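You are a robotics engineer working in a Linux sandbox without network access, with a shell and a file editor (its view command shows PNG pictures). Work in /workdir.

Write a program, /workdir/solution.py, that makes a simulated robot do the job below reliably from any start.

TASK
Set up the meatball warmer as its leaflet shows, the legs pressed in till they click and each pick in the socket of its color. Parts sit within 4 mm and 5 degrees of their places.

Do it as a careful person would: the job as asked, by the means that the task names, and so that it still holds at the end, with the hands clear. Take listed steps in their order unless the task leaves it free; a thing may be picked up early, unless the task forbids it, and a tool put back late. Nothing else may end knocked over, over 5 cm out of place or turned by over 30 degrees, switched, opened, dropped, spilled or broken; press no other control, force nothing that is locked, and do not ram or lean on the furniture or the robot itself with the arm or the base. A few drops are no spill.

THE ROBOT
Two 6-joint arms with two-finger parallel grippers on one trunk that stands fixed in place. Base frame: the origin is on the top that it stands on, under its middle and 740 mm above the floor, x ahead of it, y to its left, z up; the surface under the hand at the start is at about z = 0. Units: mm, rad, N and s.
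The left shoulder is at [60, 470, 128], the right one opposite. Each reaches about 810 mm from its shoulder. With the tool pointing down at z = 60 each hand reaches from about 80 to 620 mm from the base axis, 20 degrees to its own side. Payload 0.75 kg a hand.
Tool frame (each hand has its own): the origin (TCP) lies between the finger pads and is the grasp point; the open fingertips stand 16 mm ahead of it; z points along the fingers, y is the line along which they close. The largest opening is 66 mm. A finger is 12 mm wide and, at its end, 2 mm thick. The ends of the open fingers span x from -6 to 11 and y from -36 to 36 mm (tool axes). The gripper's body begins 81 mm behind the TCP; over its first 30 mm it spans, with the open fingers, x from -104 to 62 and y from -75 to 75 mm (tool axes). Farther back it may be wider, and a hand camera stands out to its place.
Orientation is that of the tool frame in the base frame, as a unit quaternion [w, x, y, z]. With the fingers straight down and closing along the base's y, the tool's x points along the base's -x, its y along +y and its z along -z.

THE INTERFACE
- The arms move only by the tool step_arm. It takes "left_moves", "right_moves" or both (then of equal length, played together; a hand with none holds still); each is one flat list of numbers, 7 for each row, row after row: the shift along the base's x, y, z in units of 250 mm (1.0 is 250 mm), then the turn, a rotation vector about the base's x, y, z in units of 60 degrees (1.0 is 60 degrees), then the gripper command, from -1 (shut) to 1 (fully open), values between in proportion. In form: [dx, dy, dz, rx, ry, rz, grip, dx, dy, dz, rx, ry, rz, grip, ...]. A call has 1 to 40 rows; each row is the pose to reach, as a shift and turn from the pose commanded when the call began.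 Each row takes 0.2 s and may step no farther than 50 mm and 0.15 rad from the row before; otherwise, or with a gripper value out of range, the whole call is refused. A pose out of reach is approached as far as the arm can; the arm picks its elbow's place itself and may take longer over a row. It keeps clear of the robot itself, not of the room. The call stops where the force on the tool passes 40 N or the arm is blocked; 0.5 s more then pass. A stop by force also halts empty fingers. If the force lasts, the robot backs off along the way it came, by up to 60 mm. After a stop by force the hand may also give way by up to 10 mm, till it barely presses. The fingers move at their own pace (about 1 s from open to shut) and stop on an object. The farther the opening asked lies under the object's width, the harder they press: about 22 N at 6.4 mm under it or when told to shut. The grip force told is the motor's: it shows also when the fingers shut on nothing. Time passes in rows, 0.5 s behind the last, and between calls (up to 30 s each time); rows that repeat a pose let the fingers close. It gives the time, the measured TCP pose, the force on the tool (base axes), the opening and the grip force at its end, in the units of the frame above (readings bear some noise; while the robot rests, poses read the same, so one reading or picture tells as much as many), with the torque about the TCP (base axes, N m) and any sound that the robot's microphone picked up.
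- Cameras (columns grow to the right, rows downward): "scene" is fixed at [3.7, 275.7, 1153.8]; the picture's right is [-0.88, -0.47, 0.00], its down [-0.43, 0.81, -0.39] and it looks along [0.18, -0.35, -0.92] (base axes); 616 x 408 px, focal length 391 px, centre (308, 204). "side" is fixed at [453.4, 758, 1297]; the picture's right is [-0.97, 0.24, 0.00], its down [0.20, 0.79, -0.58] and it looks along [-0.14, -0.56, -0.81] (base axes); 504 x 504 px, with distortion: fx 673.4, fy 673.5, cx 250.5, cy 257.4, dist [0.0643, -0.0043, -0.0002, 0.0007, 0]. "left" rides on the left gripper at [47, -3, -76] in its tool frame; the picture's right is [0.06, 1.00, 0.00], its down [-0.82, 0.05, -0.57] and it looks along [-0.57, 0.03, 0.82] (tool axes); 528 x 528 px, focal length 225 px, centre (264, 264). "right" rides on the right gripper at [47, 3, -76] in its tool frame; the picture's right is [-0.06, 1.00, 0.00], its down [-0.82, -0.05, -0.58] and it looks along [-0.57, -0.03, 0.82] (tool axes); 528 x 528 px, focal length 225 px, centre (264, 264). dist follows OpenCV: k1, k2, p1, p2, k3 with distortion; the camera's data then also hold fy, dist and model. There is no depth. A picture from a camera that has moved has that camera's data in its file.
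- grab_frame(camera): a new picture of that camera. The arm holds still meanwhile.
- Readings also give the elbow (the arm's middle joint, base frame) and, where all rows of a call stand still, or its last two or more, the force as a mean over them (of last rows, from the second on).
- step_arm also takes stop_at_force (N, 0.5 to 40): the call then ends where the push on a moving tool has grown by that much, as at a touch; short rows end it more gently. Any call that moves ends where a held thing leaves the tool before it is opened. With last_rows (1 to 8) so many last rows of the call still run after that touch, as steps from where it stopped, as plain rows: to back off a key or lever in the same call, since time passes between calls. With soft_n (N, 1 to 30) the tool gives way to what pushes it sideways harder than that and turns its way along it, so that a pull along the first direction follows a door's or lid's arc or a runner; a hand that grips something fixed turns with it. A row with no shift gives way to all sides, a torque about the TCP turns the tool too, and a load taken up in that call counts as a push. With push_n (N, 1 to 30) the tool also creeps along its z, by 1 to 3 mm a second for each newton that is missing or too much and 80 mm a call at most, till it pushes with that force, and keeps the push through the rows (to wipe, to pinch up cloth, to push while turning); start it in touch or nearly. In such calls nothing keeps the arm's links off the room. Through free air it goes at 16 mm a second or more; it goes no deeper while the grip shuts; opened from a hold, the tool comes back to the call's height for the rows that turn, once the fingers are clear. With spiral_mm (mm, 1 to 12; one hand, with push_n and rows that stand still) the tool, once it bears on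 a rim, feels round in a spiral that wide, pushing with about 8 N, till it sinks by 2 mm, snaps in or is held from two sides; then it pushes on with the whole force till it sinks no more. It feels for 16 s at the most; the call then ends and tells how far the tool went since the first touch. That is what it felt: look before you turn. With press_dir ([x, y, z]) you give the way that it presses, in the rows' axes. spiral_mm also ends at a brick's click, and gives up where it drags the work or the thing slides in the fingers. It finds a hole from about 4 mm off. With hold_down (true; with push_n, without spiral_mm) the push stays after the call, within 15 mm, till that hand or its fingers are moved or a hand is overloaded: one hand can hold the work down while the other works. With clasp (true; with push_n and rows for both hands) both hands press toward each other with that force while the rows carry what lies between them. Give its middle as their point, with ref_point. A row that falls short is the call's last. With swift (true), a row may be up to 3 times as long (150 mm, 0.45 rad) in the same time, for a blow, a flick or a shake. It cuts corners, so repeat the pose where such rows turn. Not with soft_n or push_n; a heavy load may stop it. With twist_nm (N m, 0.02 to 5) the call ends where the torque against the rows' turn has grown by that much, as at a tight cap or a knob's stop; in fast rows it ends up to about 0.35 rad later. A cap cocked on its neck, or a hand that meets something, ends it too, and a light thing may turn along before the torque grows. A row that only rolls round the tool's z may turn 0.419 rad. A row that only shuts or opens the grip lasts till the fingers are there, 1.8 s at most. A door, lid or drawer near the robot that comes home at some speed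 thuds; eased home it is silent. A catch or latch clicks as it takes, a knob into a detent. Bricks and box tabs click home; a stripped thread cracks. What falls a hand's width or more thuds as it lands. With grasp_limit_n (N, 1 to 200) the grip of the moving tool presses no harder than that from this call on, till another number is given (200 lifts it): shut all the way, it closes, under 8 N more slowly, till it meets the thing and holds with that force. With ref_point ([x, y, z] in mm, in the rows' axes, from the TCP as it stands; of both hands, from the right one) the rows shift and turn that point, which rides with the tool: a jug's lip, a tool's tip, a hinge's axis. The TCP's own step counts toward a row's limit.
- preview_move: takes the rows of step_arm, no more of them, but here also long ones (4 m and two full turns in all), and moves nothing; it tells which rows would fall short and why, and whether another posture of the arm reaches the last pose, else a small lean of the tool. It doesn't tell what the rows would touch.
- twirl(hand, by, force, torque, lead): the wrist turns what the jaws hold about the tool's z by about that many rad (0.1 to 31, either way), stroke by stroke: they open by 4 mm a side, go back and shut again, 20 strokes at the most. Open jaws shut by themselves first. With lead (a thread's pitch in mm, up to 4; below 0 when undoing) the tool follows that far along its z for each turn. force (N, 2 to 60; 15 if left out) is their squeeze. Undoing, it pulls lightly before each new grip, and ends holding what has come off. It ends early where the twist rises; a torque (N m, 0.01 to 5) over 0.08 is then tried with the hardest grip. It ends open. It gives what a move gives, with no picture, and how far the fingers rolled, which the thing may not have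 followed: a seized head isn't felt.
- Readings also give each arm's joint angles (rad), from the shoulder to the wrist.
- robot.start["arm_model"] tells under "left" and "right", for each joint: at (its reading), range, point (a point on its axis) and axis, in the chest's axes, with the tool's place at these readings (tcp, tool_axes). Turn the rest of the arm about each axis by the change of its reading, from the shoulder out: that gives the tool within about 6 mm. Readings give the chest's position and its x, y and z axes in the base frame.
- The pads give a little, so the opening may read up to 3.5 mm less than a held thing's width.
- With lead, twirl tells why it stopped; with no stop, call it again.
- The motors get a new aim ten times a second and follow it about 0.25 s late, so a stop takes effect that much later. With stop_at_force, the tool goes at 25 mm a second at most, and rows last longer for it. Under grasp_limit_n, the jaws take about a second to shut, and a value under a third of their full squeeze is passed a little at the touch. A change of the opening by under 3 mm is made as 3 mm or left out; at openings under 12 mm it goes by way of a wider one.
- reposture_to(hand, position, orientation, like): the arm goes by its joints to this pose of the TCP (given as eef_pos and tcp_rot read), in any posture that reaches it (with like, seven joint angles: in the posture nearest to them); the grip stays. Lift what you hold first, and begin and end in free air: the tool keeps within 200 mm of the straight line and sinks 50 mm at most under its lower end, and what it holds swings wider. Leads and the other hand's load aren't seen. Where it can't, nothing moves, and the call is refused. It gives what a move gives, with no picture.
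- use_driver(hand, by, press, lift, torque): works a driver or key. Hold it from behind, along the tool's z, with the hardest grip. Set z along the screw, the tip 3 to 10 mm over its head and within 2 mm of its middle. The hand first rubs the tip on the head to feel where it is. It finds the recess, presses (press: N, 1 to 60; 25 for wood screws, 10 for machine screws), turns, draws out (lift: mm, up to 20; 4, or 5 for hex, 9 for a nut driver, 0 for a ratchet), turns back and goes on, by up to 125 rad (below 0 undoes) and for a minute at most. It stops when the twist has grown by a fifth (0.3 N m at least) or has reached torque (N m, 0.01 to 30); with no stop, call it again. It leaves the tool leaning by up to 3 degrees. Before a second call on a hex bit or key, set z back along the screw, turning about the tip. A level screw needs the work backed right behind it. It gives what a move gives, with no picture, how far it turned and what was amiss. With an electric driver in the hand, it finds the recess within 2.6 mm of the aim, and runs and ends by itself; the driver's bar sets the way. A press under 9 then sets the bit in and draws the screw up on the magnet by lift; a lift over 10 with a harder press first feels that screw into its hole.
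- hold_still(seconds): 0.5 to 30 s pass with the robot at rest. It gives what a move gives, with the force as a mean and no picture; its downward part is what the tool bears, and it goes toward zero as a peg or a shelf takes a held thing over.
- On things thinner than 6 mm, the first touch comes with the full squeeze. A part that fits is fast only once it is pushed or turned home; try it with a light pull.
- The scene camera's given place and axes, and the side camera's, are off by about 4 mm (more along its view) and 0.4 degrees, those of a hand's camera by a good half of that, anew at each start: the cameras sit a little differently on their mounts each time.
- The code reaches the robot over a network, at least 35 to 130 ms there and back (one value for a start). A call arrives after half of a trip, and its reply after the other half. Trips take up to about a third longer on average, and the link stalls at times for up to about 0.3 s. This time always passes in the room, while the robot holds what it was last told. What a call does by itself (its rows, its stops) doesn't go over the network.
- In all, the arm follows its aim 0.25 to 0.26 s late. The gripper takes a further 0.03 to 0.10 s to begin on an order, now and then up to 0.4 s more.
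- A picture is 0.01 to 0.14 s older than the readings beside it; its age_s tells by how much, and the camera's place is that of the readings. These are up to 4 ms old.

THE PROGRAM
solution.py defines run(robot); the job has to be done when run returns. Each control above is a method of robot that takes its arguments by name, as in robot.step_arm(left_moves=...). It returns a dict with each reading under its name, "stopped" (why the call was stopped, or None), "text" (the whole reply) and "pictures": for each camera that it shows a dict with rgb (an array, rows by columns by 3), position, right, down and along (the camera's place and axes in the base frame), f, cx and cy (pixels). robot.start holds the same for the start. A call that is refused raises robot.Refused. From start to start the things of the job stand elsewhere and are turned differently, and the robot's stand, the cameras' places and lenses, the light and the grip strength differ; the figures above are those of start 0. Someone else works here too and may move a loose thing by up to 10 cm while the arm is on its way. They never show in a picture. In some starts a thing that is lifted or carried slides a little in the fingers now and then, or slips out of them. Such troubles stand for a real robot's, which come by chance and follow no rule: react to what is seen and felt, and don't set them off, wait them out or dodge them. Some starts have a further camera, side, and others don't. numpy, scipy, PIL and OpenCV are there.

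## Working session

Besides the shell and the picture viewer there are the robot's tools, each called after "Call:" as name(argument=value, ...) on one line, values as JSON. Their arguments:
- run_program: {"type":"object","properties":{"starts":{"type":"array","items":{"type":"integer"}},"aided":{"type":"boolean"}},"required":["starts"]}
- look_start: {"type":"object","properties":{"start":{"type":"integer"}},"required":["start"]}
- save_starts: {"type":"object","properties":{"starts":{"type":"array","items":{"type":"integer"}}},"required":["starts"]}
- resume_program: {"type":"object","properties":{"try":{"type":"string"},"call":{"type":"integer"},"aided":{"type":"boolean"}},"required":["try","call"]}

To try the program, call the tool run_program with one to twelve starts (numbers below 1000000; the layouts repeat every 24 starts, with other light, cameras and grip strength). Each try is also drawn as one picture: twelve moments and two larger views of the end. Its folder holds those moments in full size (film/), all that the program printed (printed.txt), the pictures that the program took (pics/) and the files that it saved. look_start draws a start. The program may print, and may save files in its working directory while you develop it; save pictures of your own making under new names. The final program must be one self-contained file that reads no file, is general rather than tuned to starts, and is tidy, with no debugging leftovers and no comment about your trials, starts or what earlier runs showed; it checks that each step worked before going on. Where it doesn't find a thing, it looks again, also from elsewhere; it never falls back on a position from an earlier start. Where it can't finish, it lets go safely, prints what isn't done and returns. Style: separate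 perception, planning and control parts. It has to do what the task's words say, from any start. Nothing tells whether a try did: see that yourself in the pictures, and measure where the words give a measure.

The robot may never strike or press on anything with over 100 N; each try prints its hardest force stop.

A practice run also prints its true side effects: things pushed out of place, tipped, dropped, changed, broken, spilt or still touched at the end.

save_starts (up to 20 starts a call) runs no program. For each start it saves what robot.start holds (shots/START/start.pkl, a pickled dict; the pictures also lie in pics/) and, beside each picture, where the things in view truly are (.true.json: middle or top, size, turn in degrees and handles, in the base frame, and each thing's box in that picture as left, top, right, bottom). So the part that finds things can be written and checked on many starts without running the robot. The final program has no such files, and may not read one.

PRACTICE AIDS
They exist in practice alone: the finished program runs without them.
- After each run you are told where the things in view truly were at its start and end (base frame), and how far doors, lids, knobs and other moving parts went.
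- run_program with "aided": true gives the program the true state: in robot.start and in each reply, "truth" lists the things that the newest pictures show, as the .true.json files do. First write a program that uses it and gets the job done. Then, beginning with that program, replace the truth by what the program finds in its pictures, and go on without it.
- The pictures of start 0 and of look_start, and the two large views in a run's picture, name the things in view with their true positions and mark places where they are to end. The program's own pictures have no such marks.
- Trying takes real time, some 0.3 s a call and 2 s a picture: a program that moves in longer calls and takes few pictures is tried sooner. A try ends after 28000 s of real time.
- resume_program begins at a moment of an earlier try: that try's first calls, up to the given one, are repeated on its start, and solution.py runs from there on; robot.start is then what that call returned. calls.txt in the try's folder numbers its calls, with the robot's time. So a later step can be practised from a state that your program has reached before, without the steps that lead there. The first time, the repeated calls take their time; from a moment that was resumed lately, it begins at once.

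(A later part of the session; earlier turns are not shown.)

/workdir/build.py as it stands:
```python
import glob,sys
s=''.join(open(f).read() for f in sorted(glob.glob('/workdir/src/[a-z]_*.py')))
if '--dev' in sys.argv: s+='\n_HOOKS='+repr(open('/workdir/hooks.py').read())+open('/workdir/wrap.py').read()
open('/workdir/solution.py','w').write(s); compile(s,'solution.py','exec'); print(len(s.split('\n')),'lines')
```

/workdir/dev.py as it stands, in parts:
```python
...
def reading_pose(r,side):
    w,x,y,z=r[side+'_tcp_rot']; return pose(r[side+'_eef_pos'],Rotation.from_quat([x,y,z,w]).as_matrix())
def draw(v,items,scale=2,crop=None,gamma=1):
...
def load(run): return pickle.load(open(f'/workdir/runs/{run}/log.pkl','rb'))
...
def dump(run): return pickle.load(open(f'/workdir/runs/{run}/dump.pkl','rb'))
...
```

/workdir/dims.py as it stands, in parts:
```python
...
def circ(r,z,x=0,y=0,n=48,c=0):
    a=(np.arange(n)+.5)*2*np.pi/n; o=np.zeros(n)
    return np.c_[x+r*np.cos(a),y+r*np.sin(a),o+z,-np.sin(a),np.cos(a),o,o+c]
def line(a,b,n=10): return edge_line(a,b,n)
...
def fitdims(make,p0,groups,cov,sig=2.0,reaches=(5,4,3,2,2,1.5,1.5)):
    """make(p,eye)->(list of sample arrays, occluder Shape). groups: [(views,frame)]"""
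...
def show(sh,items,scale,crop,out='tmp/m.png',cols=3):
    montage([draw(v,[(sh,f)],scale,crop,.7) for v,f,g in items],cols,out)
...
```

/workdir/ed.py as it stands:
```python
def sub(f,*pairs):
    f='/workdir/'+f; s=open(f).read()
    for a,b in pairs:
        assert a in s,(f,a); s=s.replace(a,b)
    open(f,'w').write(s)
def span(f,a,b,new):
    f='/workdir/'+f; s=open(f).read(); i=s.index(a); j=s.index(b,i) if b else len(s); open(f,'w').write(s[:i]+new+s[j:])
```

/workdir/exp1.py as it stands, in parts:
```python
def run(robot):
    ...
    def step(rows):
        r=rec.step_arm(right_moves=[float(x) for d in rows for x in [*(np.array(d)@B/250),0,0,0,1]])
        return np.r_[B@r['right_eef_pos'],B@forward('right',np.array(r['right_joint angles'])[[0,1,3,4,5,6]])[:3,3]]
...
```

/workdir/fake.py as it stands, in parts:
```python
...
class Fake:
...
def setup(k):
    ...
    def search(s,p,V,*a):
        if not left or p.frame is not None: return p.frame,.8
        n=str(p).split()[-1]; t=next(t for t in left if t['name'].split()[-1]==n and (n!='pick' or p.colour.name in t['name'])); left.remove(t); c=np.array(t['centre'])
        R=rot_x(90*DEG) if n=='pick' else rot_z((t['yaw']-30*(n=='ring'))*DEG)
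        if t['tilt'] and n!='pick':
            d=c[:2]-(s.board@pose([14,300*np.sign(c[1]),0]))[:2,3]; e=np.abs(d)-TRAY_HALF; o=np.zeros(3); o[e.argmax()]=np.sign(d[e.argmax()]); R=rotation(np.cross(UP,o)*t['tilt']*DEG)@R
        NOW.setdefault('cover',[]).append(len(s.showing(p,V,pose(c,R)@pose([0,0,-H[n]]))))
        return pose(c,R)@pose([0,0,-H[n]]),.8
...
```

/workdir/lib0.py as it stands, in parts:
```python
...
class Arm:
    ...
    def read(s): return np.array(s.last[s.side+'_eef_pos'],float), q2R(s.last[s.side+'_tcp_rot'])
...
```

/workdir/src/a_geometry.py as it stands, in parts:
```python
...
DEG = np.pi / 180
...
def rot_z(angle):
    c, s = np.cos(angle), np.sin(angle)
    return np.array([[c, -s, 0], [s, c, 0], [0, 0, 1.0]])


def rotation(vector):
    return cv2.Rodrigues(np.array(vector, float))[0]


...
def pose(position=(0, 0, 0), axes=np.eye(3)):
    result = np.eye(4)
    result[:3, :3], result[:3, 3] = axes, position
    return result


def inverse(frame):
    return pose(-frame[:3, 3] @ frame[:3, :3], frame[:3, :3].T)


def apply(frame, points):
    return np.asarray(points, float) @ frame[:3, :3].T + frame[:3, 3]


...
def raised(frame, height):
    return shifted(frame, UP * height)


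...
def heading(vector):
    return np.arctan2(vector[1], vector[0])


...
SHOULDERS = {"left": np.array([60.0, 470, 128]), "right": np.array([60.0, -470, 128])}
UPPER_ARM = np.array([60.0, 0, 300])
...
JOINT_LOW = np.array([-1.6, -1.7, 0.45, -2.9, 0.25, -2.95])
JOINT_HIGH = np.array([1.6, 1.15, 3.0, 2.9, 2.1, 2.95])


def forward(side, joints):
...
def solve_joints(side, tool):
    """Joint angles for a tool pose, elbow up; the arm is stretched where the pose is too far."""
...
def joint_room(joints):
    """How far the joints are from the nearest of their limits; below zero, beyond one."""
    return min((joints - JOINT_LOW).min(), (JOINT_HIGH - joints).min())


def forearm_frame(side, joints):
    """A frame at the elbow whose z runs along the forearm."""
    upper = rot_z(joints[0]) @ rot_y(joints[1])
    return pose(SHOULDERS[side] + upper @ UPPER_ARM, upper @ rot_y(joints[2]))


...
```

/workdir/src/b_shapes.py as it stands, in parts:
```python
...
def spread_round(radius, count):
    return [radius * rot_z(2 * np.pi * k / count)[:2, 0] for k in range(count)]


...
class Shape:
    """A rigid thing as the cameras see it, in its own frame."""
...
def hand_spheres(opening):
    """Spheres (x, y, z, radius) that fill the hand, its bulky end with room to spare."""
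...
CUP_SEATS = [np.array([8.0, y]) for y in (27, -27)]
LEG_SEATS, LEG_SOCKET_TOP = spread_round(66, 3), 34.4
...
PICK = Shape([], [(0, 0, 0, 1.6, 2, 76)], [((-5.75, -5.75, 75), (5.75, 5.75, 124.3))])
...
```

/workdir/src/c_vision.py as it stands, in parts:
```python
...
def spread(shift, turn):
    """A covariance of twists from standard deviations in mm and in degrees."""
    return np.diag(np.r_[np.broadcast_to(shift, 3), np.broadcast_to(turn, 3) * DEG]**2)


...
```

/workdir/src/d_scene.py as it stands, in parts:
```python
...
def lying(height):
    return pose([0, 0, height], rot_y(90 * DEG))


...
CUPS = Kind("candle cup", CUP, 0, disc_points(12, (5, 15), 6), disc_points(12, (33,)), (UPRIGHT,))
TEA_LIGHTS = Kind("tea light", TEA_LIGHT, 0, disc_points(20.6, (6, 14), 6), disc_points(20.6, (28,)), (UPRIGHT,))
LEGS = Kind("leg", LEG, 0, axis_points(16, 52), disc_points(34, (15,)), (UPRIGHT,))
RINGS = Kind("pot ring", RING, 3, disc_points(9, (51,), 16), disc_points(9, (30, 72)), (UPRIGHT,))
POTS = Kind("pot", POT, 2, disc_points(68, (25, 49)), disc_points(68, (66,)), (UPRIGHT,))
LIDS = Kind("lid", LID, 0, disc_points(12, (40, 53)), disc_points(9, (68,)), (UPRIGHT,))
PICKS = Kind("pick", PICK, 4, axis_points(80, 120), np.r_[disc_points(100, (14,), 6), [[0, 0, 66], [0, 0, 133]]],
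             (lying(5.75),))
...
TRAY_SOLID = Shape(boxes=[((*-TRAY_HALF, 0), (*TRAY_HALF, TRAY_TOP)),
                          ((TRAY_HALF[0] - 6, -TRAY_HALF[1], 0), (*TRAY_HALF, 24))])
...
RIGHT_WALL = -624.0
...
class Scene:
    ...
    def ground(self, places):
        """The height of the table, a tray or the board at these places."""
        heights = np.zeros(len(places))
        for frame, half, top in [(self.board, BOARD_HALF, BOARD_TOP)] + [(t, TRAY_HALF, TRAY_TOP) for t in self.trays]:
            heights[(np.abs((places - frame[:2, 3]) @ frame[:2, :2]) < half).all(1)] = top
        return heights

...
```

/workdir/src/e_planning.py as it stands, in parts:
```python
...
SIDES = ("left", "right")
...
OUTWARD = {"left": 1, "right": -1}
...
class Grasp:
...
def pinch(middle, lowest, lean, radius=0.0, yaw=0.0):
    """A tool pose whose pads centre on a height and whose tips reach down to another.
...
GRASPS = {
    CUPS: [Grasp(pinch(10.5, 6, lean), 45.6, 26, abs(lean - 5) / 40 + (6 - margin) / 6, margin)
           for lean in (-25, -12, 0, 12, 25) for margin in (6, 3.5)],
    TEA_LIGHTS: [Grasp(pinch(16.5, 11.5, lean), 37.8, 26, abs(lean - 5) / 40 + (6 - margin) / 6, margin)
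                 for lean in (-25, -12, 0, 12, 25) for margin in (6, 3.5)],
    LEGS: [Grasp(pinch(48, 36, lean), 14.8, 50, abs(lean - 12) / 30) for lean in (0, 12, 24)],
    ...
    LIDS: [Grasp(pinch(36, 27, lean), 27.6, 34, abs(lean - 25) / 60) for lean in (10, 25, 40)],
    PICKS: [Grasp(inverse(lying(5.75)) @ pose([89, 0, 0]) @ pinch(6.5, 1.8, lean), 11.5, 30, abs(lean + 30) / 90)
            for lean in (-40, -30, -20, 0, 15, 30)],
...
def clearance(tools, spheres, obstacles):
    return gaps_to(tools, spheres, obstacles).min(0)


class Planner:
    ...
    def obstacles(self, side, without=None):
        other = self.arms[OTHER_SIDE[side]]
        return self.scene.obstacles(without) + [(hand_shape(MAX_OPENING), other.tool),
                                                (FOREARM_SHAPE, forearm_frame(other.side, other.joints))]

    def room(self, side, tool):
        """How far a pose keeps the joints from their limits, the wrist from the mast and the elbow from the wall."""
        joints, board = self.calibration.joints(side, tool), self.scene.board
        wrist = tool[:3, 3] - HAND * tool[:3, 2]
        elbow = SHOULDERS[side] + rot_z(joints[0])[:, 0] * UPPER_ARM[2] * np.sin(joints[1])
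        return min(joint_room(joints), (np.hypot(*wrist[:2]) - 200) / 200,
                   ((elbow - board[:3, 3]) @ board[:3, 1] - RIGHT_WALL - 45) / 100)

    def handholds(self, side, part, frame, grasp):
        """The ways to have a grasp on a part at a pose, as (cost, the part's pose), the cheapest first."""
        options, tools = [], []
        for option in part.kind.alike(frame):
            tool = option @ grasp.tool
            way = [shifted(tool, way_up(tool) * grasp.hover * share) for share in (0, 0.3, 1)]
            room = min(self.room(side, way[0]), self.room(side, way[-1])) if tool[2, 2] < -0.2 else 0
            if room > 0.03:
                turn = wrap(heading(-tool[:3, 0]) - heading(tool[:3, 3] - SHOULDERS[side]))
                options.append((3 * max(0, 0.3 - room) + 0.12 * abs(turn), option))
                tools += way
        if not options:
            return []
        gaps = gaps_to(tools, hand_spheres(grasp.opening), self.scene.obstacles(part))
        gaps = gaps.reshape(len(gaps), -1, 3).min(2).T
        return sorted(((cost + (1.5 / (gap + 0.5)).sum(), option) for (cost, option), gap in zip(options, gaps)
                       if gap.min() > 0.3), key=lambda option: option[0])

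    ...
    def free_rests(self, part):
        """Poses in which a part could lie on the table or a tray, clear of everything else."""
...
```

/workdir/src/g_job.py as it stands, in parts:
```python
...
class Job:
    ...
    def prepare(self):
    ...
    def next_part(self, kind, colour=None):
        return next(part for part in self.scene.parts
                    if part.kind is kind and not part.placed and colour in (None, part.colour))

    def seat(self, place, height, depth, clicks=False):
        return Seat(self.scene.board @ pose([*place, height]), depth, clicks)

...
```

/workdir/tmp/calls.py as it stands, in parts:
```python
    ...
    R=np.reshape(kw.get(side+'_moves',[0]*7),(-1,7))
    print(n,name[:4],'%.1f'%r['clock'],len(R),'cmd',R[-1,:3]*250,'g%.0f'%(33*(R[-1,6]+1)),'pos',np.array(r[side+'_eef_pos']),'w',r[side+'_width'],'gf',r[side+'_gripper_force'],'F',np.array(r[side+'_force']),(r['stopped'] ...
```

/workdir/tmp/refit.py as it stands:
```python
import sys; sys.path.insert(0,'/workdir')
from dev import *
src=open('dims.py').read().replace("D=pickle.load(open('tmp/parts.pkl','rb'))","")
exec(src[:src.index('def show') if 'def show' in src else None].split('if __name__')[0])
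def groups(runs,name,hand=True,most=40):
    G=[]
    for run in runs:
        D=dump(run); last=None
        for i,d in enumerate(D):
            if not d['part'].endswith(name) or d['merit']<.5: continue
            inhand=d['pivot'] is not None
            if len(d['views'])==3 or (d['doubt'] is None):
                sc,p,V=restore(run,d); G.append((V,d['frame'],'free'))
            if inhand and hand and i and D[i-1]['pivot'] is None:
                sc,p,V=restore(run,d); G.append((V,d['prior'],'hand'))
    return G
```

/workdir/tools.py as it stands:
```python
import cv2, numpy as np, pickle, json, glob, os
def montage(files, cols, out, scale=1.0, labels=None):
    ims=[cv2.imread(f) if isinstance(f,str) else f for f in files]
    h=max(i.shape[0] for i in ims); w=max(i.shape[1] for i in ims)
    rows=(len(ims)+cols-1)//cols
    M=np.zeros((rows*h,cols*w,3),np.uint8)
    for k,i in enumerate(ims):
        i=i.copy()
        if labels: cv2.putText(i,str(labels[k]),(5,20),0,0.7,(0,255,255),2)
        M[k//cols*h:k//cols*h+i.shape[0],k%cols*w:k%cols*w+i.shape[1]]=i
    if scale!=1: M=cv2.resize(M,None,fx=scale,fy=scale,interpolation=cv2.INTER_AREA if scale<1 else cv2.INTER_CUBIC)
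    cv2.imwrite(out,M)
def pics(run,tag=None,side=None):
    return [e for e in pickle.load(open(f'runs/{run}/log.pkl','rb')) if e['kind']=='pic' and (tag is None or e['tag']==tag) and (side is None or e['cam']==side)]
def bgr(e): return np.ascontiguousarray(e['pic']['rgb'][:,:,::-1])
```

```bash
cd /workdir && cat > tmp/body.py <<'EOF'
import sys,re; sys.path.insert(0,'/workdir')
from dev import *
ok=[];bad=[]
for run in sorted(glob.glob('runs/01[0-9]_start*')):
    try: L=pickle.load(open(run+'/log.pkl','rb'))
    except: continue
    T={s:reading_pose(L[0][2],s) for s in SIDES}
    for n,(name,kw,r) in enumerate(L):
        for side in SIDES:
            if side+'_moves' not in kw or 'refused' in r: continue
            R=np.reshape(kw[side+'_moves'],(-1,7)); P=[pose(T[side][:3,3]+x[:3]*250,rotation(x[3:6]*60*DEG)@T[side][:3,:3]) for x in R]
            m=re.search(r'\(row (\d+): ([^;]*); short by ([\d.]+) mm and ([\d.]+)',r['text'])
            k=int(m[1])-1 if m else len(P)
            ok+=[(side,p) for p in P[:k][-3:]]
            if m and 'body' in m[2]: bad.append((side,P[k],run[5:],n,m[3],m[4]))
            if name=='step_arm': T[side]=reading_pose(r,side) if (m or r['stopped']) else P[-1]
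def feat(side,p):
    q=solve_joints(side,p); F=forearm_frame(side,q); seg=apply(F,[[0,0,z] for z in range(0,301,10)]); hs=hand_spheres(30); h=apply(p,hs[:,:3])
    return np.r_[abs(q[0]),np.hypot(*seg[-1,:2]),np.hypot(*seg[:,:2].T).min(),(np.hypot(*h[:,:2].T)-hs[:,3]).min(),seg[-1,2],q[1:]]
O=np.array([feat(*o) for o in ok])
print('q1 wrist fore hand wristz q2..q6')
seen=set()
for b in bad:
    f=feat(*b[:2]); k=tuple((f[:3]*[30,.2,.2]).round())
    if k in seen: continue
    seen.add(k); print(b[0][0],b[2][:3],b[3],b[4],b[5],*['%.2f'%f[0]],f[1:5].round(),f[5:].round(1))
print('OK extremes')
for col,sg in ((0,-1),(1,1),(2,1),(3,1)):
    for i in np.argsort(sg*O[:,col])[:12:4]: print(col,'%.2f'%O[i,0],O[i,1:5].round(),O[i,5:].round(1))
pickle.dump((ok,bad),open('tmp/body.pkl','wb'))
EOF
python3 tmp/body.py | head -50
```

```text
q1 wrist fore hand wristz q2..q6
r 011 94 16.0 0.035 1.42 [295. 295. 200. 292.] [-0.5  2.5 -0.2  0.9  0.8]
r 011 97 14.0 0.017 1.41 [285. 285. 202. 298.] [-0.4  2.4 -0.3  1.   1.3]
r 011 159 4.0 0.175 0.33 [567. 442. 476. 259.] [-0.5  2.6  0.2  1.   0.8]
r 011 160 12.0 0.0 0.38 [576. 443. 481. 250.] [-0.4  2.6  0.2  1.   1. ]
r 011 162 11.0 0.0 0.54 [608. 448. 484. 240.] [-0.3  2.6  0.4  1.1 -2.1]
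r 011 165 9.0 0.0 0.55 [607. 446. 472. 240.] [-0.4  2.6  0.4  1.1 -2.4]
r 011 168 2.0 0.07 0.37 [565. 435. 474. 260.] [-0.5  2.7  0.2  1.   0.4]
r 011 169 4.0 0.192 0.41 [571. 432. 478. 264.] [-0.5  2.6  0.2  1.1  0.6]
r 011 170 23.0 0.0 0.43 [574. 435. 479. 249.] [-0.5  2.7  0.3  1.   0.7]
r 011 177 6.0 0.209 0.39 [572. 438. 479. 254.] [-0.5  2.6  0.2  1.   0.6]
r 011 178 1.0 0.07 0.39 [572. 435. 478. 266.] [-0.5  2.6  0.2  1.1  0.6]
r 011 179 20.0 0.0 0.40 [575. 439. 480. 251.] [-0.5  2.6  0.2  1.   0.6]
r 012 130 31.0 0.122 1.42 [269. 269. 185. 295.] [-0.4  2.4 -0.3  1.   1.2]
r 012 96 26.0 0.0 0.37 [566. 445. 480. 231.] [-0.4  2.7 -0.   0.9 -0.6]
l 012 526 2.0 0.052 1.36 [345. 345. 263. 316.] [-0.7  2.5  0.5  1.1 -1.2]
r 012 828 11.0 0.105 1.41 [338. 338. 258. 384.] [-0.7  2.3 -0.5  1.3  1.3]
r 012 730 5.0 0.017 1.35 [211. 211. 164. 218.] [ 0.1  2.2 -1.5  1.1  2.2]
r 012 837 42.0 5.952 1.34 [194. 165. 119. 269.] [ 0.7  1.   0.3  1.  -0.6]
r 012 908 10.0 0.087 1.39 [266. 266. 188. 448.] [-0.4  1.9 -0.5  1.3  0.9]
r 012 915 18.0 0.07 1.40 [245. 245. 159. 298.] [-0.3  2.3 -0.6  0.8  1.1]
l 012 404 5.0 0.209 1.42 [276. 276. 185. 334.] [-0.4  2.3  0.2  1.1 -0.9]
r 012 99 9.0 0.0 1.00 [372. 372. 294. 273.] [-0.6  2.6 -0.1  1.1  0.7]
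r 012 100 5.0 0.105 0.84 [380. 380. 297. 242.] [-0.4  2.6  0.1  1.1  0.5]
OK extremes
0 1.37 [279. 279. 186. 337.] [-0.4  2.3  0.1  1.1 -0.6]
0 1.34 [212. 212. 164. 227.] [ 0.1  2.2 -1.5  1.1  2.2]
0 1.34 [212. 212. 165. 231.] [ 0.1  2.2 -1.5  1.1  2.1]
1 1.28 [194. 191. 101. 323.] [ 0.4  1.4 -0.1  1.3 -0.1]
1 1.26 [199. 199.  99. 316.] [ 0.3  1.6  0.2  1.  -0.5]
1 1.34 [200. 167. 103. 212.] [0.8 1.  0.  1.7 0.2]
2 1.34 [200. 167. 103. 212.] [0.8 1.  0.  1.7 0.2]
2 1.33 [203. 168. 104. 212.] [0.8 1.  0.  1.7 0.2]
2 1.33 [204. 169. 105. 196.] [0.9 1.  0.  1.7 0.2]
3 1.27 [198. 198.  99. 314.] [ 0.3  1.6  0.2  1.  -0.5]
3 1.26 [201. 201. 101. 316.] [ 0.3  1.6  0.2  1.  -0.5]
3 1.34 [201. 168. 104. 225.] [0.8 1.  0.  1.7 0.2]
```

```bash
cd /workdir && cat > tmp/e1.py <<'EOF'
import sys; sys.path.insert(0,'/workdir')
from ed import *
span('src/e_planning.py','    def room(self','    def handholds','''    def room(self, side, tool):
        """How far a pose keeps the joints from their limits, the arm from the trunk and the elbow from the wall."""
        joints, board = self.calibration.joints(side, tool), self.scene.board
        elbow = SHOULDERS[side] + rot_z(joints[0])[:, 0] * UPPER_ARM[2] * np.sin(joints[1])
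        return min(joint_room(joints), 2 * (WAIST_INWARD + joints[0] * OUTWARD[side]),
                   ((elbow - board[:3, 3]) @ board[:3, 1] - RIGHT_WALL - 45) / 100)

''')
sub('src/a_geometry.py',('''JOINT_HIGH = np.array([1.6, 1.15, 3.0, 2.9, 2.1, 2.95])
''','''JOINT_HIGH = np.array([1.6, 1.15, 3.0, 2.9, 2.1, 2.95])
WAIST_INWARD = 1.315
'''))
span('src/e_planning.py','    PICKS: [Grasp','}','''    PICKS: [Grasp(inverse(lying(5.75)) @ pose([88, 0, 0]) @ pinch(6.5, 1.8, lean, yaw=yaw), 11.5, 30, 0)
            for yaw, lean in product((0, 180), (-45, -40, -35, -20, 0, 20, 30, 40))],
''')
EOF
python3 tmp/e1.py && python3 build.py --dev && cat > tmp/dbg2.py <<'EOF'
import sys; sys.path.insert(0,'/workdir')
exec(open('/workdir/fake.py').read().split("if __name__")[0])
def world(k):
    F=setup(k); J=Job(F); J.prepare(); S=J.scene
    for kind,places,z in ((CUPS,CUP_SEATS,21),(TEA_LIGHTS,CUP_SEATS,25.3),(LEGS,LEG_SEATS,22.3),(RINGS,[(0,0)],84.8),(POTS,[(0,0)],86.4),(LIDS,[(0,0)],148.4)):
        for p,pl in zip([p for p in S.parts if p.kind is kind],places): p.frame=S.board@pose([*pl,z]); p.placed=True
    return J
if __name__=='__main__':
  J=world(int(sys.argv[1])); S=J.scene; P=J.planner; print(S.board[:2,3])
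  names=['%s%d'%('AB'[y>0],l) for y,l in product((0,180),(-45,-40,-35,-20,0,20,30,40))]
  for col,pl in J.sockets.items():
    part=J.next_part(PICKS,col); seat=J.seat(pl,22,26).frame; side='left' if pl[1]>0 else 'right'
    print(pl,side,'take',' '.join('%s:%.1f'%(n,h[0][0]) for n,g in zip(names,GRASPS[PICKS]) if (h:=P.handholds('right',part,part.frame,g))))
    for n,g in zip(names,GRASPS[PICKS]):
        if n not in ('A-45','A-35','B20','B30','B40'): continue
        h=P.handholds(side,part,seat,g)
        print('   ',n,[('%.1f'%c,round(heading((f@g.tool)[:,2])/DEG),J.calibration.joints(side,f@g.tool)[2:].round(1).tolist()) for c,f in h[:2]])
EOF
cd /tmp; OMP_NUM_THREADS=1 python3 /workdir/tmp/dbg2.py 0
```

```text
1699 lines
[334.1 -54.6]
[  55. -115.] right take A-45:1.9 A-40:1.9 A-35:1.9 A-20:1.8 A0:1.9 A20:1.8 A30:1.9 A40:1.9 B-35:2.0 B-20:1.7 B0:1.7 B20:1.7 B30:1.8 B40:1.8
    A-45 [('1.0', 90, [2.0, 1.0, 0.9, -1.7])]
    A-35 [('1.0', 90, [2.0, 1.2, 1.0, -2.0])]
    B20 [('1.2', 90, [2.1, 1.5, 1.1, 0.8])]
    B30 [('1.1', 90, [2.1, 1.3, 1.0, 1.0])]
    B40 [('1.1', 90, [2.0, 1.1, 0.9, 1.3])]
[   0. -115.] right take A-45:1.9 A-40:1.9 A-35:1.8 A-20:1.8 A0:1.8 A20:1.8 A30:1.8 A40:1.9 B-35:2.4 B-20:1.7 B0:1.8 B20:1.7 B30:1.8 B40:1.8
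    A-45 [('0.9', 90, [2.1, 1.0, 0.8, -1.7]), ('1.1', 0, [2.1, -1.0, 0.9, 1.8])]
    A-35 [('0.9', 90, [2.2, 1.3, 0.9, -2.0]), ('1.5', 0, [2.2, -1.2, 1.0, 2.0])]
    B20 [('1.2', 90, [2.3, 1.6, 1.1, 0.7])]
    B30 [('1.1', 90, [2.3, 1.4, 0.9, 1.0]), ('2.0', 0, [2.2, -1.3, 1.0, -1.0])]
    B40 [('1.1', 90, [2.2, 1.2, 0.8, 1.2]), ('1.6', 0, [2.1, -1.1, 0.9, -1.2])]
[ -55. -115.] right take A-45:1.9 A-40:1.9 A-35:1.8 A-20:1.8 A0:1.8 A20:1.8 A30:1.9 A40:1.9 B-40:2.0 B-35:1.9 B-20:1.8 B0:1.8 B20:1.8 B30:1.8 B40:1.8
    A-45 [('0.9', 90, [2.3, 1.0, 0.7, -1.7])]
    A-35 [('0.9', 90, [2.4, 1.4, 0.8, -2.0])]
    B20 [('1.2', 90, [2.5, 1.7, 1.0, 0.6])]
    B30 [('1.2', 90, [2.5, 1.5, 0.9, 0.9])]
    B40 [('1.2', 90, [2.4, 1.2, 0.8, 1.3])]
[ 55. 115.] left take A-45:1.8 A-40:1.8 A-35:1.8 A-20:1.8 A0:1.8 A20:1.8 A30:1.8 A40:1.9 B-35:2.2 B-20:1.6 B0:1.7 B20:1.7 B30:1.7 B40:1.7
    A-45 [('0.9', -90, [1.7, -0.9, 0.8, 1.5])]
    A-35 [('0.9', -90, [1.8, -1.2, 0.8, 1.8])]
    B20 [('1.2', -90, [1.9, -1.7, 0.9, -0.9])]
    B30 [('1.1', -90, [1.9, -1.4, 0.8, -1.2])]
    B40 [('1.1', -90, [1.8, -1.1, 0.8, -1.5])]
[  0. 115.] left take A-45:1.8 A-40:1.8 A-35:1.8 A-20:1.7 A0:1.8 A20:2.0 B-20:1.9 B0:1.7 B20:1.7 B30:1.7 B40:1.7
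    A-45 [('0.9', -90, [1.9, -0.9, 0.7, 1.5]), ('1.7', 0, [1.7, 0.9, 1.1, -1.7])]
    A-35 [('0.9', -90, [2.0, -1.3, 0.7, 1.8])]
    B20 [('1.2', -90, [2.1, -1.8, 0.9, -0.8])]
    B30 [('1.2', -90, [2.0, -1.5, 0.7, -1.1])]
    B40 [('1.2', -90, [2.0, -1.2, 0.7, -1.5])]
[-55. 115.] left take A-45:1.9 A-40:1.9 A-35:1.8 A-20:1.8 A0:1.8 A20:1.8 A30:1.9 A40:1.9 B-35:2.0 B-20:1.7 B0:1.8 B20:1.7 B30:1.8 B40:1.8
    A-45 [('0.9', -90, [2.0, -1.0, 0.6, 1.4])]
    A-35 [('0.9', -90, [2.1, -1.4, 0.6, 1.9])]
    B20 [('1.2', -90, [2.3, -2.0, 0.8, -0.7])]
    B30 [('1.2', -90, [2.2, -1.7, 0.7, -1.0])]
    B40 [('1.2', -90, [2.1, -1.2, 0.6, -1.4])]
```

```bash
cd /workdir && cat > tmp/dbg3.py <<'EOF'
import sys
exec(open('/workdir/tmp/dbg2.py').read().split("if __name__=='__main__':\n  J=")[0])
J=world(int(sys.argv[1])); S=J.scene; P=J.planner; print(S.board[:2,3])
names=['%s%d'%('AB'[y>0],l) for y,l in product((0,180),(-45,-40,-35,-20,0,20,30,40))]; G=dict(zip(names,GRASPS[PICKS]))
part=J.next_part(PICKS); out=[]; t=time.time()
R=list(P.free_rests(part)); print(len(R),time.time()-t)
for f in R:
    c=apply(f,[0,0,62])
    l=min([(h[0][0],n,h[0][1]) for n in ('A-45','A-40','A-35') if (h:=P.handholds('left',part,f,G[n]))],default=None,key=lambda x:x[0])
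    r=l and min([(h[0][0],n,h[0][1]) for n in names if n[:2]!='B-' and (h:=P.handholds('right',part,f,G[n]))],default=None,key=lambda x:x[0])
    if r: out.append((l[0]+r[0],c[:2],round(heading(-f[:,2])/DEG),l[1],r[1],*[J.calibration.joints(s,x[2]@G[x[1]].tool) for s,x in (('left',l),('right',r))]))
for o in sorted(out,key=lambda o:o[0])[:14]: print('%.2f'%o[0],*o[1:])
print(len(out),time.time()-t)
EOF
cd /tmp; export OMP_NUM_THREADS=1; (python3 /workdir/tmp/dbg3.py 14 > a.txt & python3 /workdir/tmp/dbg3.py 4 > b.txt; wait); cat a.txt b.txt
```

```text
[ 329.6 -104.4]
1228 1.3169541358947754
3.45 [275.  148.8] -90 A-40 A40 [-0.6  0.1  2.4 -1.3  0.6 -1.1] [ 1.2  0.9  1.   0.4  0.6 -0.7]
3.50 [324.4 149. ] -120 A-35 A40 [-0.5  0.4  1.9 -0.7  1.  -1.1] [ 1.2  0.9  0.9 -0.2  0.6  0.2]
3.58 [300.  148.8] -90 A-35 A40 [-0.6  0.1  2.3 -1.   0.6 -1.3] [ 1.1  0.9  0.9  0.4  0.7 -0.7]
3.62 [376.  120.6] 30 A-35 B30 [-1.2  0.6  1.6  0.7  1.2  1.1] [ 1.2  0.9  0.9 -0.4  1.   0.8]
3.63 [325.6 181. ] 60 A-35 B30 [-1.1  0.6  1.6  0.5  1.4  0.8] [ 1.2  1.   0.8 -0.1  0.9  0.2]
3.64 [349.  119.4] -150 A-35 A40 [-0.6  0.7  1.4 -0.5  1.4 -0.9] [ 1.2  0.9  0.9 -0.6  0.8  1. ]
3.64 [349.4 149. ] -120 A-35 A40 [-0.5  0.4  1.8 -0.7  1.1 -1.1] [ 1.1  1.   0.8 -0.1  0.7  0.2]
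3.66 [325.6 151. ] 60 A-35 B30 [-1.2  0.6  1.4  0.5  1.5  0.8] [ 1.2  0.8  1.  -0.1  0.8  0.2]
3.67 [250.  241.1] 90 A-35 B40 [-1.1  0.5  1.8  0.3  1.5  0.4] [ 1.2  1.   0.7  0.3  0.8 -0.5]
3.69 [299.4 149. ] -120 A-35 A40 [-0.5  0.3  2.  -0.8  1.  -1.1] [ 1.2  0.9  1.  -0.2  0.6  0.3]
3.70 [250.  148.8] -90 A-45 A40 [-0.6  0.1  2.5 -1.6  0.6 -0.8] [ 1.2  0.8  1.1  0.4  0.6 -0.6]
3.70 [325.6 211. ] 60 A-35 B40 [-1.1  0.5  1.7  0.5  1.3  0.8] [ 1.2  1.   0.8 -0.2  0.7  0.3]
3.71 [250.  211.1] 90 A-35 B40 [-1.1  0.5  1.6  0.2  1.5  0.4] [ 1.2  0.9  1.   0.4  0.6 -0.6]
3.72 [300.  211.1] 90 A-35 B40 [-1.   0.6  1.5  0.3  1.6  0.4] [ 1.1  1.   0.8  0.4  0.7 -0.7]
83 11.730659484863281
[329.9  -3.6]
960 1.4373703002929688
4.06 [225.  241.1] 90 A-35 B40 [-1.2  0.4  1.8  0.2  1.5  0.3] [ 1.3  1.   0.8  0.3  0.7 -0.5]
4.43 [300.6 241. ] 60 A-35 A-40 [-1.1  0.4  1.9  0.5  1.3  0.7] [ 1.3  1.1  0.6 -0.2  0.8 -2.8]
5.30 [149.4 181. ] 120 A-35 B30 [-1.2  0.5  1.6 -0.1  1.6 -0.1] [ 1.3  0.9  0.9  0.4  1.  -1. ]
5.32 [250.  241.1] 90 A-35 A-35 [-1.1  0.5  1.8  0.3  1.5  0.4] [1.2 1.1 0.6 0.2 0.9 2.7]
5.32 [200.   88.8] -90 A-40 A30 [-1.   0.1  2.5 -1.7  0.4 -1. ] [ 1.3  0.7  1.4  0.2  0.6 -0.4]
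5.52 [ 225.  -271.1] -90 A-45 A-20 [-1.3  1.1  0.7 -0.3  0.6 -2.7] [ 1.1  0.2  2.1 -0.2  1.2 -0.4]
5.58 [225.  271.1] 90 A-35 A-45 [-1.1  0.4  1.9  0.2  1.4  0.3] [1.3 1.1 0.7 0.3 0.6 2.7]
5.61 [ 149.4 -181. ] -120 A-35 A0 [-1.3  0.8  1.1 -0.6  0.9 -2. ] [ 1.3  0.2  2.1 -0.   0.9  0.2]
5.82 [149.4 -91. ] -120 A-35 A-20 [-1.2  0.6  1.6 -0.8  0.7 -1.7] [1.3 0.6 1.4 0.1 1.4 0.2]
6.55 [200.  -31.2] -90 A-35 A30 [-1.2  0.4  2.  -0.8  0.3 -2.1] [ 1.2  0.4  1.9  0.5  0.4 -0.8]
7.36 [200.   58.9] -90 A-35 A20 [-1.1  0.2  2.3 -1.2  0.3 -1.6] [ 1.3  0.7  1.3  0.1  0.8 -0.4]
11 9.384093523025513
```

```bash
cd /workdir && cat > tmp/dbg3.py <<'EOF'
import sys
exec(open('/workdir/tmp/dbg2.py').read().split("if __name__=='__main__':\n  J=")[0])
J=world(int(sys.argv[1])); S=J.scene; P=J.planner; print(S.board[:2,3])
def g(l,y=0): return inverse(lying(5.75))@pose([88,0,0])@pinch(6.5,1.8,l,yaw=y)
GL={'A%d'%l:g(l) for l in (-35,-44)}
GR={**{'A%d'%l:g(l) for l in (-44,-35,-20,0,15,30,45)},**{'B%d'%l:g(l,180) for l in (-30,-15,0,20,40)}}
part=J.next_part(PICKS); out=[]; ob=S.obstacles(part); ob=ob[:4]+ob[5:]; sp=hand_spheres(23.5)
def best(side,f,G):
    o=[]
    for n,t in G.items():
        T=f@t; r=min(P.room(side,T),P.room(side,raised(T,40)))
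        if r>.03:
            c=clearance([T,raised(T,30)],sp,[x for x in ob if x[0] is not TRAY_SOLID]).min()
            o.append((min(r/.2,c/10,1.5),n,round(r,2),round(c),J.calibration.joints(side,T)[[0,2,3,4]].round(2).tolist()))
    return max(o,default=None)
for x,y,a in product(range(140,226,10),range(-160,161,20),range(-180,180,15)):
    f=pose([x,y,0],rot_z((a+180)*DEG))@pose([-88,0,0])@lying(5.75)
    if S.ground(np.vstack([apply(f,PICK.skin)[:,:2]+s for s in spread_round(5,4)])).max()>0: continue
    l=best('left',f,GL); r=l and l[0]>.3 and best('right',f,GR)
    if r: out.append((min(l[0],r[0]),x,y,a,l[1:],r[1:]))
for o in sorted(out,key=lambda o:-o[0])[:12]: print('%.2f'%o[0],*o[1:4],*[str(v).replace('np.float64','') for v in o[4:]])
EOF
cd /tmp; export OMP_NUM_THREADS=1; (python3 /workdir/tmp/dbg3.py 14 > a.txt & python3 /workdir/tmp/dbg3.py 4 > b.txt; wait); cat a.txt b.txt
```

```text
[ 329.6 -104.4]
1.15 150 20 -165 ('A-35', (0.42), 14, [-1.1, 1.56, -0.64, 1.21]) ('A-35', (0.23), 14, [1.19, 0.93, 0.48, 1.68])
1.12 140 20 -165 ('A-35', (0.39), 11, [-1.12, 1.58, -0.65, 1.2]) ('A-35', (0.22), 11, [1.2, 0.96, 0.48, 1.66])
1.06 160 20 -165 ('A-35', (0.46), 16, [-1.08, 1.54, -0.63, 1.23]) ('A-35', (0.21), 16, [1.17, 0.89, 0.47, 1.7])
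1.03 140 60 -180 ('A-35', (0.42), 14, [-1.11, 1.61, -0.56, 1.32]) ('A-35', (0.21), 14, [1.2, 0.88, 0.56, 1.56])
1.01 150 0 -150 ('A-35', (0.4), 25, [-1.12, 1.63, -0.72, 1.04]) ('A-35', (0.2), 25, [1.21, 0.88, 0.38, 1.79])
0.96 170 20 -165 ('A-35', (0.5), 12, [-1.07, 1.51, -0.63, 1.25]) ('A-35', (0.19), 12, [1.15, 0.85, 0.47, 1.73])
0.96 180 20 -165 ('A-35', (0.52), 10, [-1.05, 1.48, -0.62, 1.27]) ('A-20', (0.21), 26, [1.21, 1.06, 0.28, 1.49])
0.94 180 40 -165 ('A-35', (0.57), 13, [-1.03, 1.57, -0.62, 1.25]) ('A-20', (0.19), 27, [1.22, 0.9, 0.28, 1.56])
0.94 160 0 -150 ('A-35', (0.44), 21, [-1.1, 1.61, -0.72, 1.06]) ('A-35', (0.19), 21, [1.2, 0.85, 0.38, 1.82])
0.93 160 -40 -135 ('A-35', (0.33), 14, [-1.15, 1.59, -0.76, 0.89]) ('A-35', (0.19), 14, [1.22, 1.03, 0.25, 1.8])
0.90 160 -20 -150 ('A-35', (0.4), 9, [-1.12, 1.52, -0.7, 1.08]) ('A-35', (0.26), 9, [1.18, 1.02, 0.37, 1.74])
0.84 140 0 -150 ('A-35', (0.36), 25, [-1.14, 1.66, -0.73, 1.02]) ('A-35', (0.17), 25, [1.23, 0.91, 0.39, 1.77])
[329.9  -3.6]
0.61 140 160 135 ('A-35', (0.29), 7, [-1.17, 1.73, -0.22, 1.49]) ('B40', (0.12), 14, [1.25, 0.94, 0.72, 1.05])
0.60 160 160 120 ('A-35', (0.23), 7, [-1.2, 1.65, -0.09, 1.55]) ('B40', (0.12), 8, [1.26, 1.13, 0.72, 0.81])
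0.58 180 -120 -105 ('A-35', (0.12), 6, [-1.26, 1.42, -0.58, 0.61]) ('A15', (0.17), 35, [1.23, 2.19, 0.04, 0.56])
0.58 140 -40 -135 ('A-35', (0.25), 6, [-1.19, 1.63, -0.77, 0.86]) ('A-35', (0.12), 6, [1.26, 1.08, 0.27, 1.77])
0.57 180 120 105 ('A-35', (0.11), 6, [-1.26, 1.41, 0.03, 1.67]) ('A-35', (0.12), 6, [1.26, 1.42, 0.58, 0.61])
0.53 150 140 120 ('A-35', (0.16), 12, [-1.24, 1.58, -0.11, 1.59]) ('B40', (0.11), 8, [1.26, 1.28, 0.77, 0.76])
0.53 150 -100 -120 ('A-35', (0.13), 8, [-1.25, 1.46, -0.7, 0.73]) ('A-35', (0.11), 8, [1.26, 1.37, 0.12, 1.68])
0.53 150 100 120 ('A-35', (0.11), 8, [-1.26, 1.37, -0.12, 1.68]) ('A-35', (0.13), 8, [1.25, 1.46, 0.7, 0.73])
0.51 150 -120 -120 ('A-35', (0.1), 8, [-1.26, 1.35, -0.66, 0.76]) ('A-35', (0.13), 8, [1.25, 1.48, 0.12, 1.63])
0.51 150 120 120 ('A-35', (0.13), 9, [-1.25, 1.48, -0.12, 1.63]) ('A-35', (0.1), 9, [1.26, 1.35, 0.66, 0.76])
0.48 140 20 135 ('A-35', (0.1), 6, [-1.27, 0.92, -0.28, 1.84]) ('B40', (0.33), 8, [1.15, 1.74, 0.93, 0.85])
0.47 160 -160 -120 ('A-35', (0.09), 5, [-1.27, 1.07, -0.58, 0.87]) ('A-20', (0.19), 7, [1.22, 1.86, 0.06, 1.26])
```

```bash
cd /workdir && cat > tmp/press.py <<'EOF'
import sys; sys.path.insert(0,'/workdir')
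from dev import *
for run in sys.argv[1:]:
    L=load(run.replace('s','_start'))
    for n,(name,kw,r) in enumerate(L):
        if 'snap' in r.get('text',''):
            side='right' if 'right_moves' in kw else 'left'
            print(run,n,side[0],'gf',r[side+'_gripper_force'],' '.join('%s%.1f/%.0f'%('*'*(m==n),L[m][2][side+'_eef_pos'][2]-r[side+'_eef_pos'][2],L[m][2][side+'_force'][2]) for m in range(n-7,n+3) if L[m][0]=='step_arm'),[l for l in r['text'].split('\n') if 'heard' in l])
EOF
python3 tmp/press.py 012s0 012s2 012s5 012s14 012s17 012s22; cat >> tmp/refit.py <<'EOF'
RUNS=['012_start%d'%k for k in (0,2,14,22)]
def cone(r0,r1,z0,z1,eye,n=6):
    return [line([r0*np.cos(a),r0*np.sin(a),z0],[r1*np.cos(a),r1*np.sin(a),z1],n) for a in heading(eye[:2])+np.arccos(min(1,(r0+r1)/2/np.linalg.norm(eye[:2])))*np.array([-1,1])]
EOF
cat > tmp/r1.py <<'EOF'
exec(open('tmp/refit.py').read())
G=groups(RUNS,'leg'); H=[g for g in G if g[2]=='hand'][:7]; F=[g for g in G if g[2]=='free' and len(g[0])==3][:4]
for V,f,_ in H:
    for v in V: v.blockers=[]
def make(p,eye):
    L=[circ(p['rt'],70.6,n=16),circ(3.3,p['zp'],n=16),circ(p['R'],p['zs']),circ(p['R'],p['zb']),circ(p['rb'],0,n=16),circ(p['rg'],p['zg'],n=16)]+cone(p['R'],p['R'],14,61,eye,14)+cone(p['rp'],p['rp'],63,68,eye,4)+cone(p['rg'],p['rg'],2.5,10,eye,5)
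    return L,Shape([],[(0,0,0,3.3,61,p['zp']),(0,0,0,7.4,p['zb'],p['zs']),(0,0,0,4.2,p['zg'],13)])
sh,items=fitdims(make,dict(rt=2,zp=69.2,R=7.4,zs=62.5,zb=12,rb=3,rg=4.2,zg=1.5,rp=3.3),[(V,f) for V,f,_ in H],spread(.25,.15),1.0,(3,2,2,1.5,1.5))
show(sh,items[:4],4,700,'tmp/v.png',4); im=cv2.imread('tmp/v.png'); cv2.imwrite('tmp/v.png',np.hstack([im[:,k*700+200:k*700+500] for k in range(4)]))
EOF
python3 tmp/r1.py | head -2
```

```text
012s0 278 r gf 22.0 7.1/4 6.2/8 5.7/12 5.6/14 5.7/11 4.7/12 3.4/14 *0.0/15 -2.3/16 -4.9/16 ['heard: snap']
012s0 338 r gf 22.3 19.6/-0 10.7/4 6.2/4 2.6/6 2.5/9 2.1/12 1.9/14 *0.0/14 -0.1/12 -1.5/16 ['heard: snap']
012s0 389 r gf 21.5 15.4/4 10.9/4 7.4/4 5.4/8 5.3/10 5.0/14 3.9/17 *0.0/14 -1.7/17 -3.6/14 ['heard: snap']
012s2 304 r gf 24.8 8.1/3 8.0/13 7.9/12 7.2/16 6.9/16 6.0/17 2.7/18 *0.0/18 -1.7/16 -4.8/18 ['heard: snap']
012s2 346 r gf 25.4 10.3/4 6.6/4 2.9/4 2.2/11 2.0/13 2.0/14 1.9/13 *0.0/12 -1.5/17 -3.6/14 ['heard: snap']
012s2 406 r gf 24.7 10.9/4 10.3/6 9.8/15 9.1/14 8.0/17 6.4/19 3.6/18 *0.0/15 -1.6/18 -3.8/18 ['heard: snap']
012s14 286 r gf 23.1 9.4/4 6.6/5 6.5/10 6.1/8 5.9/15 4.9/13 3.1/15 *0.0/16 -2.8/16 -5.2/15 ['heard: snap']
012s14 382 r gf 22.7 18.1/-0 12.1/3 7.4/3 3.4/6 2.9/11 2.4/12 2.3/9 *0.0/14 -2.1/16 -3.5/14 ['heard: snap']
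012s14 466 r gf 23.4 16.7/-2 11.7/3 8.2/1 4.5/3 3.9/10 3.4/13 2.5/14 *0.0/16 -2.7/17 -4.7/17 ['heard: snap']
012s17 279 r gf 32.9 7.7/3 3.6/5 2.3/7 2.1/12 2.1/6 1.7/12 1.4/13 *0.0/19 -1.4/17 -4.5/13 ['heard: snap']
012s17 336 r gf 33.2 4.3/-2 3.9/4 2.4/11 2.4/8 2.4/13 1.5/14 1.3/12 *0.0/18 -0.2/16 -2.9/16 ['heard: snap']
012s17 387 r gf 33.2 10.5/11 10.4/14 9.9/17 9.6/18 7.6/19 4.5/19 2.5/19 *0.0/20 -0.4/23 -0.4/0 ['heard: snap']
012s22 273 r gf 32.7 2.9/6 2.9/7 2.7/12 2.5/16 2.4/14 2.3/20 2.0/20 *0.0/22 -2.8/18 -4.6/19 ['heard: snap']
012s22 327 r gf 32.5 6.8/4 4.3/4 3.7/-0 2.0/8 1.9/8 1.8/13 1.2/15 *0.0/17 0.0/19 -0.6/19 ['heard: snap']
012s22 382 r gf 33.7 8.9/4 4.4/4 3.8/10 3.7/12 3.5/16 2.9/20 1.7/22 *0.0/22 -1.7/21 -4.7/22 ['heard: snap']
{'rt': (1.99, 0.03), 'zp': (69.12, 0.06), 'R': (7.29, 0.03), 'zs': (62.39, 0.05), 'zb': (12.49, 0.18), 'rb': (3.0, 1.0), 'rg': (4.43, 0.11), 'zg': (-0.41, 0.36), 'rp': (3.37, 0.03)} [0.73 0.75 0.75 0.68 0.71 0.71 0.69]
  pose [300.29   5.17  43.08] [-0.44  0.44 59.51]Traceback (most recent call last):
  File "/workdir/tmp/r1.py", line 9, in <module>
    show(sh,items[:4],4,700,'tmp/v.png',4); im=cv2.imread('tmp/v.png'); cv2.imwrite('tmp/v.png',np.hstack([im[:,k*700+200:k*700+500] for k in range(4)]))
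    ^^^^
NameError: name 'show' is not defined
```

View /workdir/tmp/v.png

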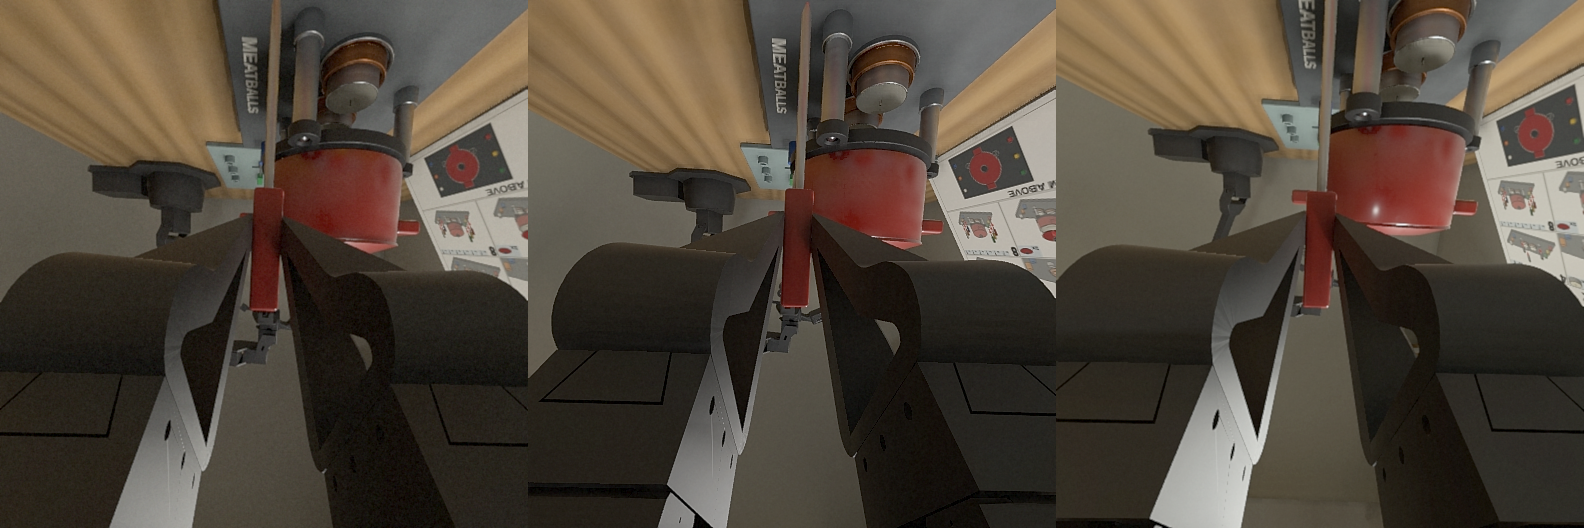

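```bash
cd /workdir && cat >> tmp/refit.py <<'EOF'
def show(sh,items,scale,crop,out='tmp/v.png',cols=4):
    montage([draw(v,[(sh,f)],scale,crop,.7) for v,f,g in items],cols,out)
def both(name,nh=6,nf=5):
    G=groups(RUNS,name); return [g[:2] for g in G if g[2]=='hand'][:nh],[g[:2] for g in G if g[2]=='free' and len(g[0])==3][:nf]
EOF
cat > tmp/r1.py <<'EOF'
exec(open('tmp/refit.py').read())
H,F=both('cup')
def make(p,eye):
    L=[circ(p['r1'],p['z1']),circ(p['r2'],p['z2']),circ(p['r3'],p['z3']),circ(p['r4'],.3)]+cone(p['r4'],p['r1'],1,12.5,eye,5)
    return L,Shape([],[(0,0,p['r2'],22.8,0,p['z2']),(0,0,22,22.8,0,p['z1']),(0,0,0,22.8,0,p['z3'])])
p0=dict(r1=22.9,z1=13.6,r2=19.9,z2=11.5,r3=19.9,z3=4.3,r4=22.8)
for G,c in ((H,spread(.2,.15)),(F,spread(.5,.5))):
    sh,items=fitdims(make,p0,G,c,1.0,(3,2,2,1.5,1.5))
    if G is H: show(sh,items[:3],2.2,520,cols=3)
H,F=both('light')
def make(p,eye):
    return [circ(p['r1'],p['z1']),circ(p['r4'],0)]+cone(p['r4'],p['r1'],1,19,eye,5),Shape([],[(0,0,0,18.8,0,p['z1'])])
for G,c in ((H,spread(.2,.15)),(F,spread(.5,.5))): fitdims(make,dict(r1=18.9,z1=20.6,r4=18.9),G,c,1.0,(3,2,2,1.5,1.5))
EOF
python3 tmp/r1.py | grep -v pose | cut -c1-250; grep -h "load \[" runs/012_start*/trace.txt | awk '$(NF-7)>30 || $(NF-8)>30' | cut -c13-75 | head -24
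```

```text
{'r1': (22.82, 0.05), 'z1': (13.77, 0.15), 'r2': (20.09, 0.04), 'z2': (12.23, 0.15), 'r3': (19.8, 0.06), 'z3': (4.42, 0.21), 'r4': (22.78, 0.07)} [0.64 0.58 0.67 0.56 0.49 0.64]
{'r1': (22.85, 0.03), 'z1': (13.56, 0.13), 'r2': (20.1, 0.04), 'z2': (11.95, 0.13), 'r3': (19.84, 0.05), 'z3': (4.41, 0.17), 'r4': (22.88, 0.05)} [0.73 0.69 0.68 0.59 0.65 0.64 0.69 0.69 0.64 0.72 0.67 0.68 0.57 0.57 0.55]
{'r1': (18.82, 0.04), 'z1': (20.88, 0.16), 'r4': (18.94, 0.06)} [0.63 0.62 0.75 0.76 0.83 0.8 ]
{'r1': (18.86, 0.03), 'z1': (20.28, 0.13), 'r4': (18.92, 0.06)} [0.51 0.82 0.69 0.62 0.86 0.67 0.55 0.79 0.59 0.65 0.79 0.61 0.52 0.79 0.66]
    load [-1.3 -0.   0.5 -0.6  1.   0.5] width 45.00 q [ 1.   0
    load [ 0.8  0.2 -1.2 -0.2  0.5  0.1] width 44.60 q [ 1.   0
    load [-2.4  0.1 -1.9  0.2 -0.  -0.1] width 36.70 q [ 1.   0
    load [-0.8  0.1  1.   0.4  0.6  0. ] width 36.40 q [ 1.   0
    load [-0.5  0.2 -0.4  0.4 -0.7  0.1] width 14.00 q [ 1.1  0
    load [-0.   0.2 -0.2  0.2 -0.9  0.1] width 13.70 q [ 0.9  0
    load [ 0.1  0.2 -0.4  0.1 -1.6  0.1] width 13.70 q [ 0.9  0
    load [-0.1  0.2 -0.2  0.  -3.2  0.1] width 13.70 q [ 0.9  0
    load [-0.6  0.2  0.1  0.6 -1.  -0.1] width 14.00 q [ 1.   0
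    load [-1.6 -0.4  3.4 -1.  -0.1 -0. ] width 5.80 q [ 1.   0.
    load [ 0.8 -0.2 -1.8 -1.6 -1.7  0.3] width 45.20 q [ 1.   0
    load [-0.2  0.  -0.6  0.8 -0.4 -0.3] width 43.90 q [ 0.9  0
    load [-0.3 -0.1 -1.2 -0.2 -0.4 -0.2] width 36.30 q [ 1.   0
    load [-0.  -0.1 -1.6  0.2  0.5 -0.3] width 36.60 q [ 0.9  0
    load [-1.2 -0.  -0.5 -0.6 -1.5  0.2] width 13.90 q [ 1.1  0
    load [-1.3 -0.  -0.2 -0.4 -1.9  0.2] width 13.90 q [ 1.1  0
    load [-0.4  0.1 -0.5  0.1  1.2  0.1] width 5.60 q [-1.1  0.
    load [-0.3 -0.1 -0.8  0.1 -1.2 -0.1] width 13.90 q [ 0.8  0
    load [-0.1  0.   9.7 -0.1 -5.4 -0. ] width 13.90 q [ 0.8  0
    load [ 0.  -0.  -0.8  0.6 -0.9  0.1] width 13.90 q [ 0.9  0
    load [  7.9   0.1   3.9  -0.4 -26.6  -0.1] width 5.90 q [ 0
    load [-0.3  0.1 -0.   0.6 -0.4  1.5] width 18.20 q [-1.   0
    load [ 0.4  0.7 -0.3 -0.6  0.3  0.9] width 3.30 q [-1.1  0.
    load [ 0.5  0.8 -0.4 -0.8  0.5  1.3] width 3.30 q [-1.1  0.
```

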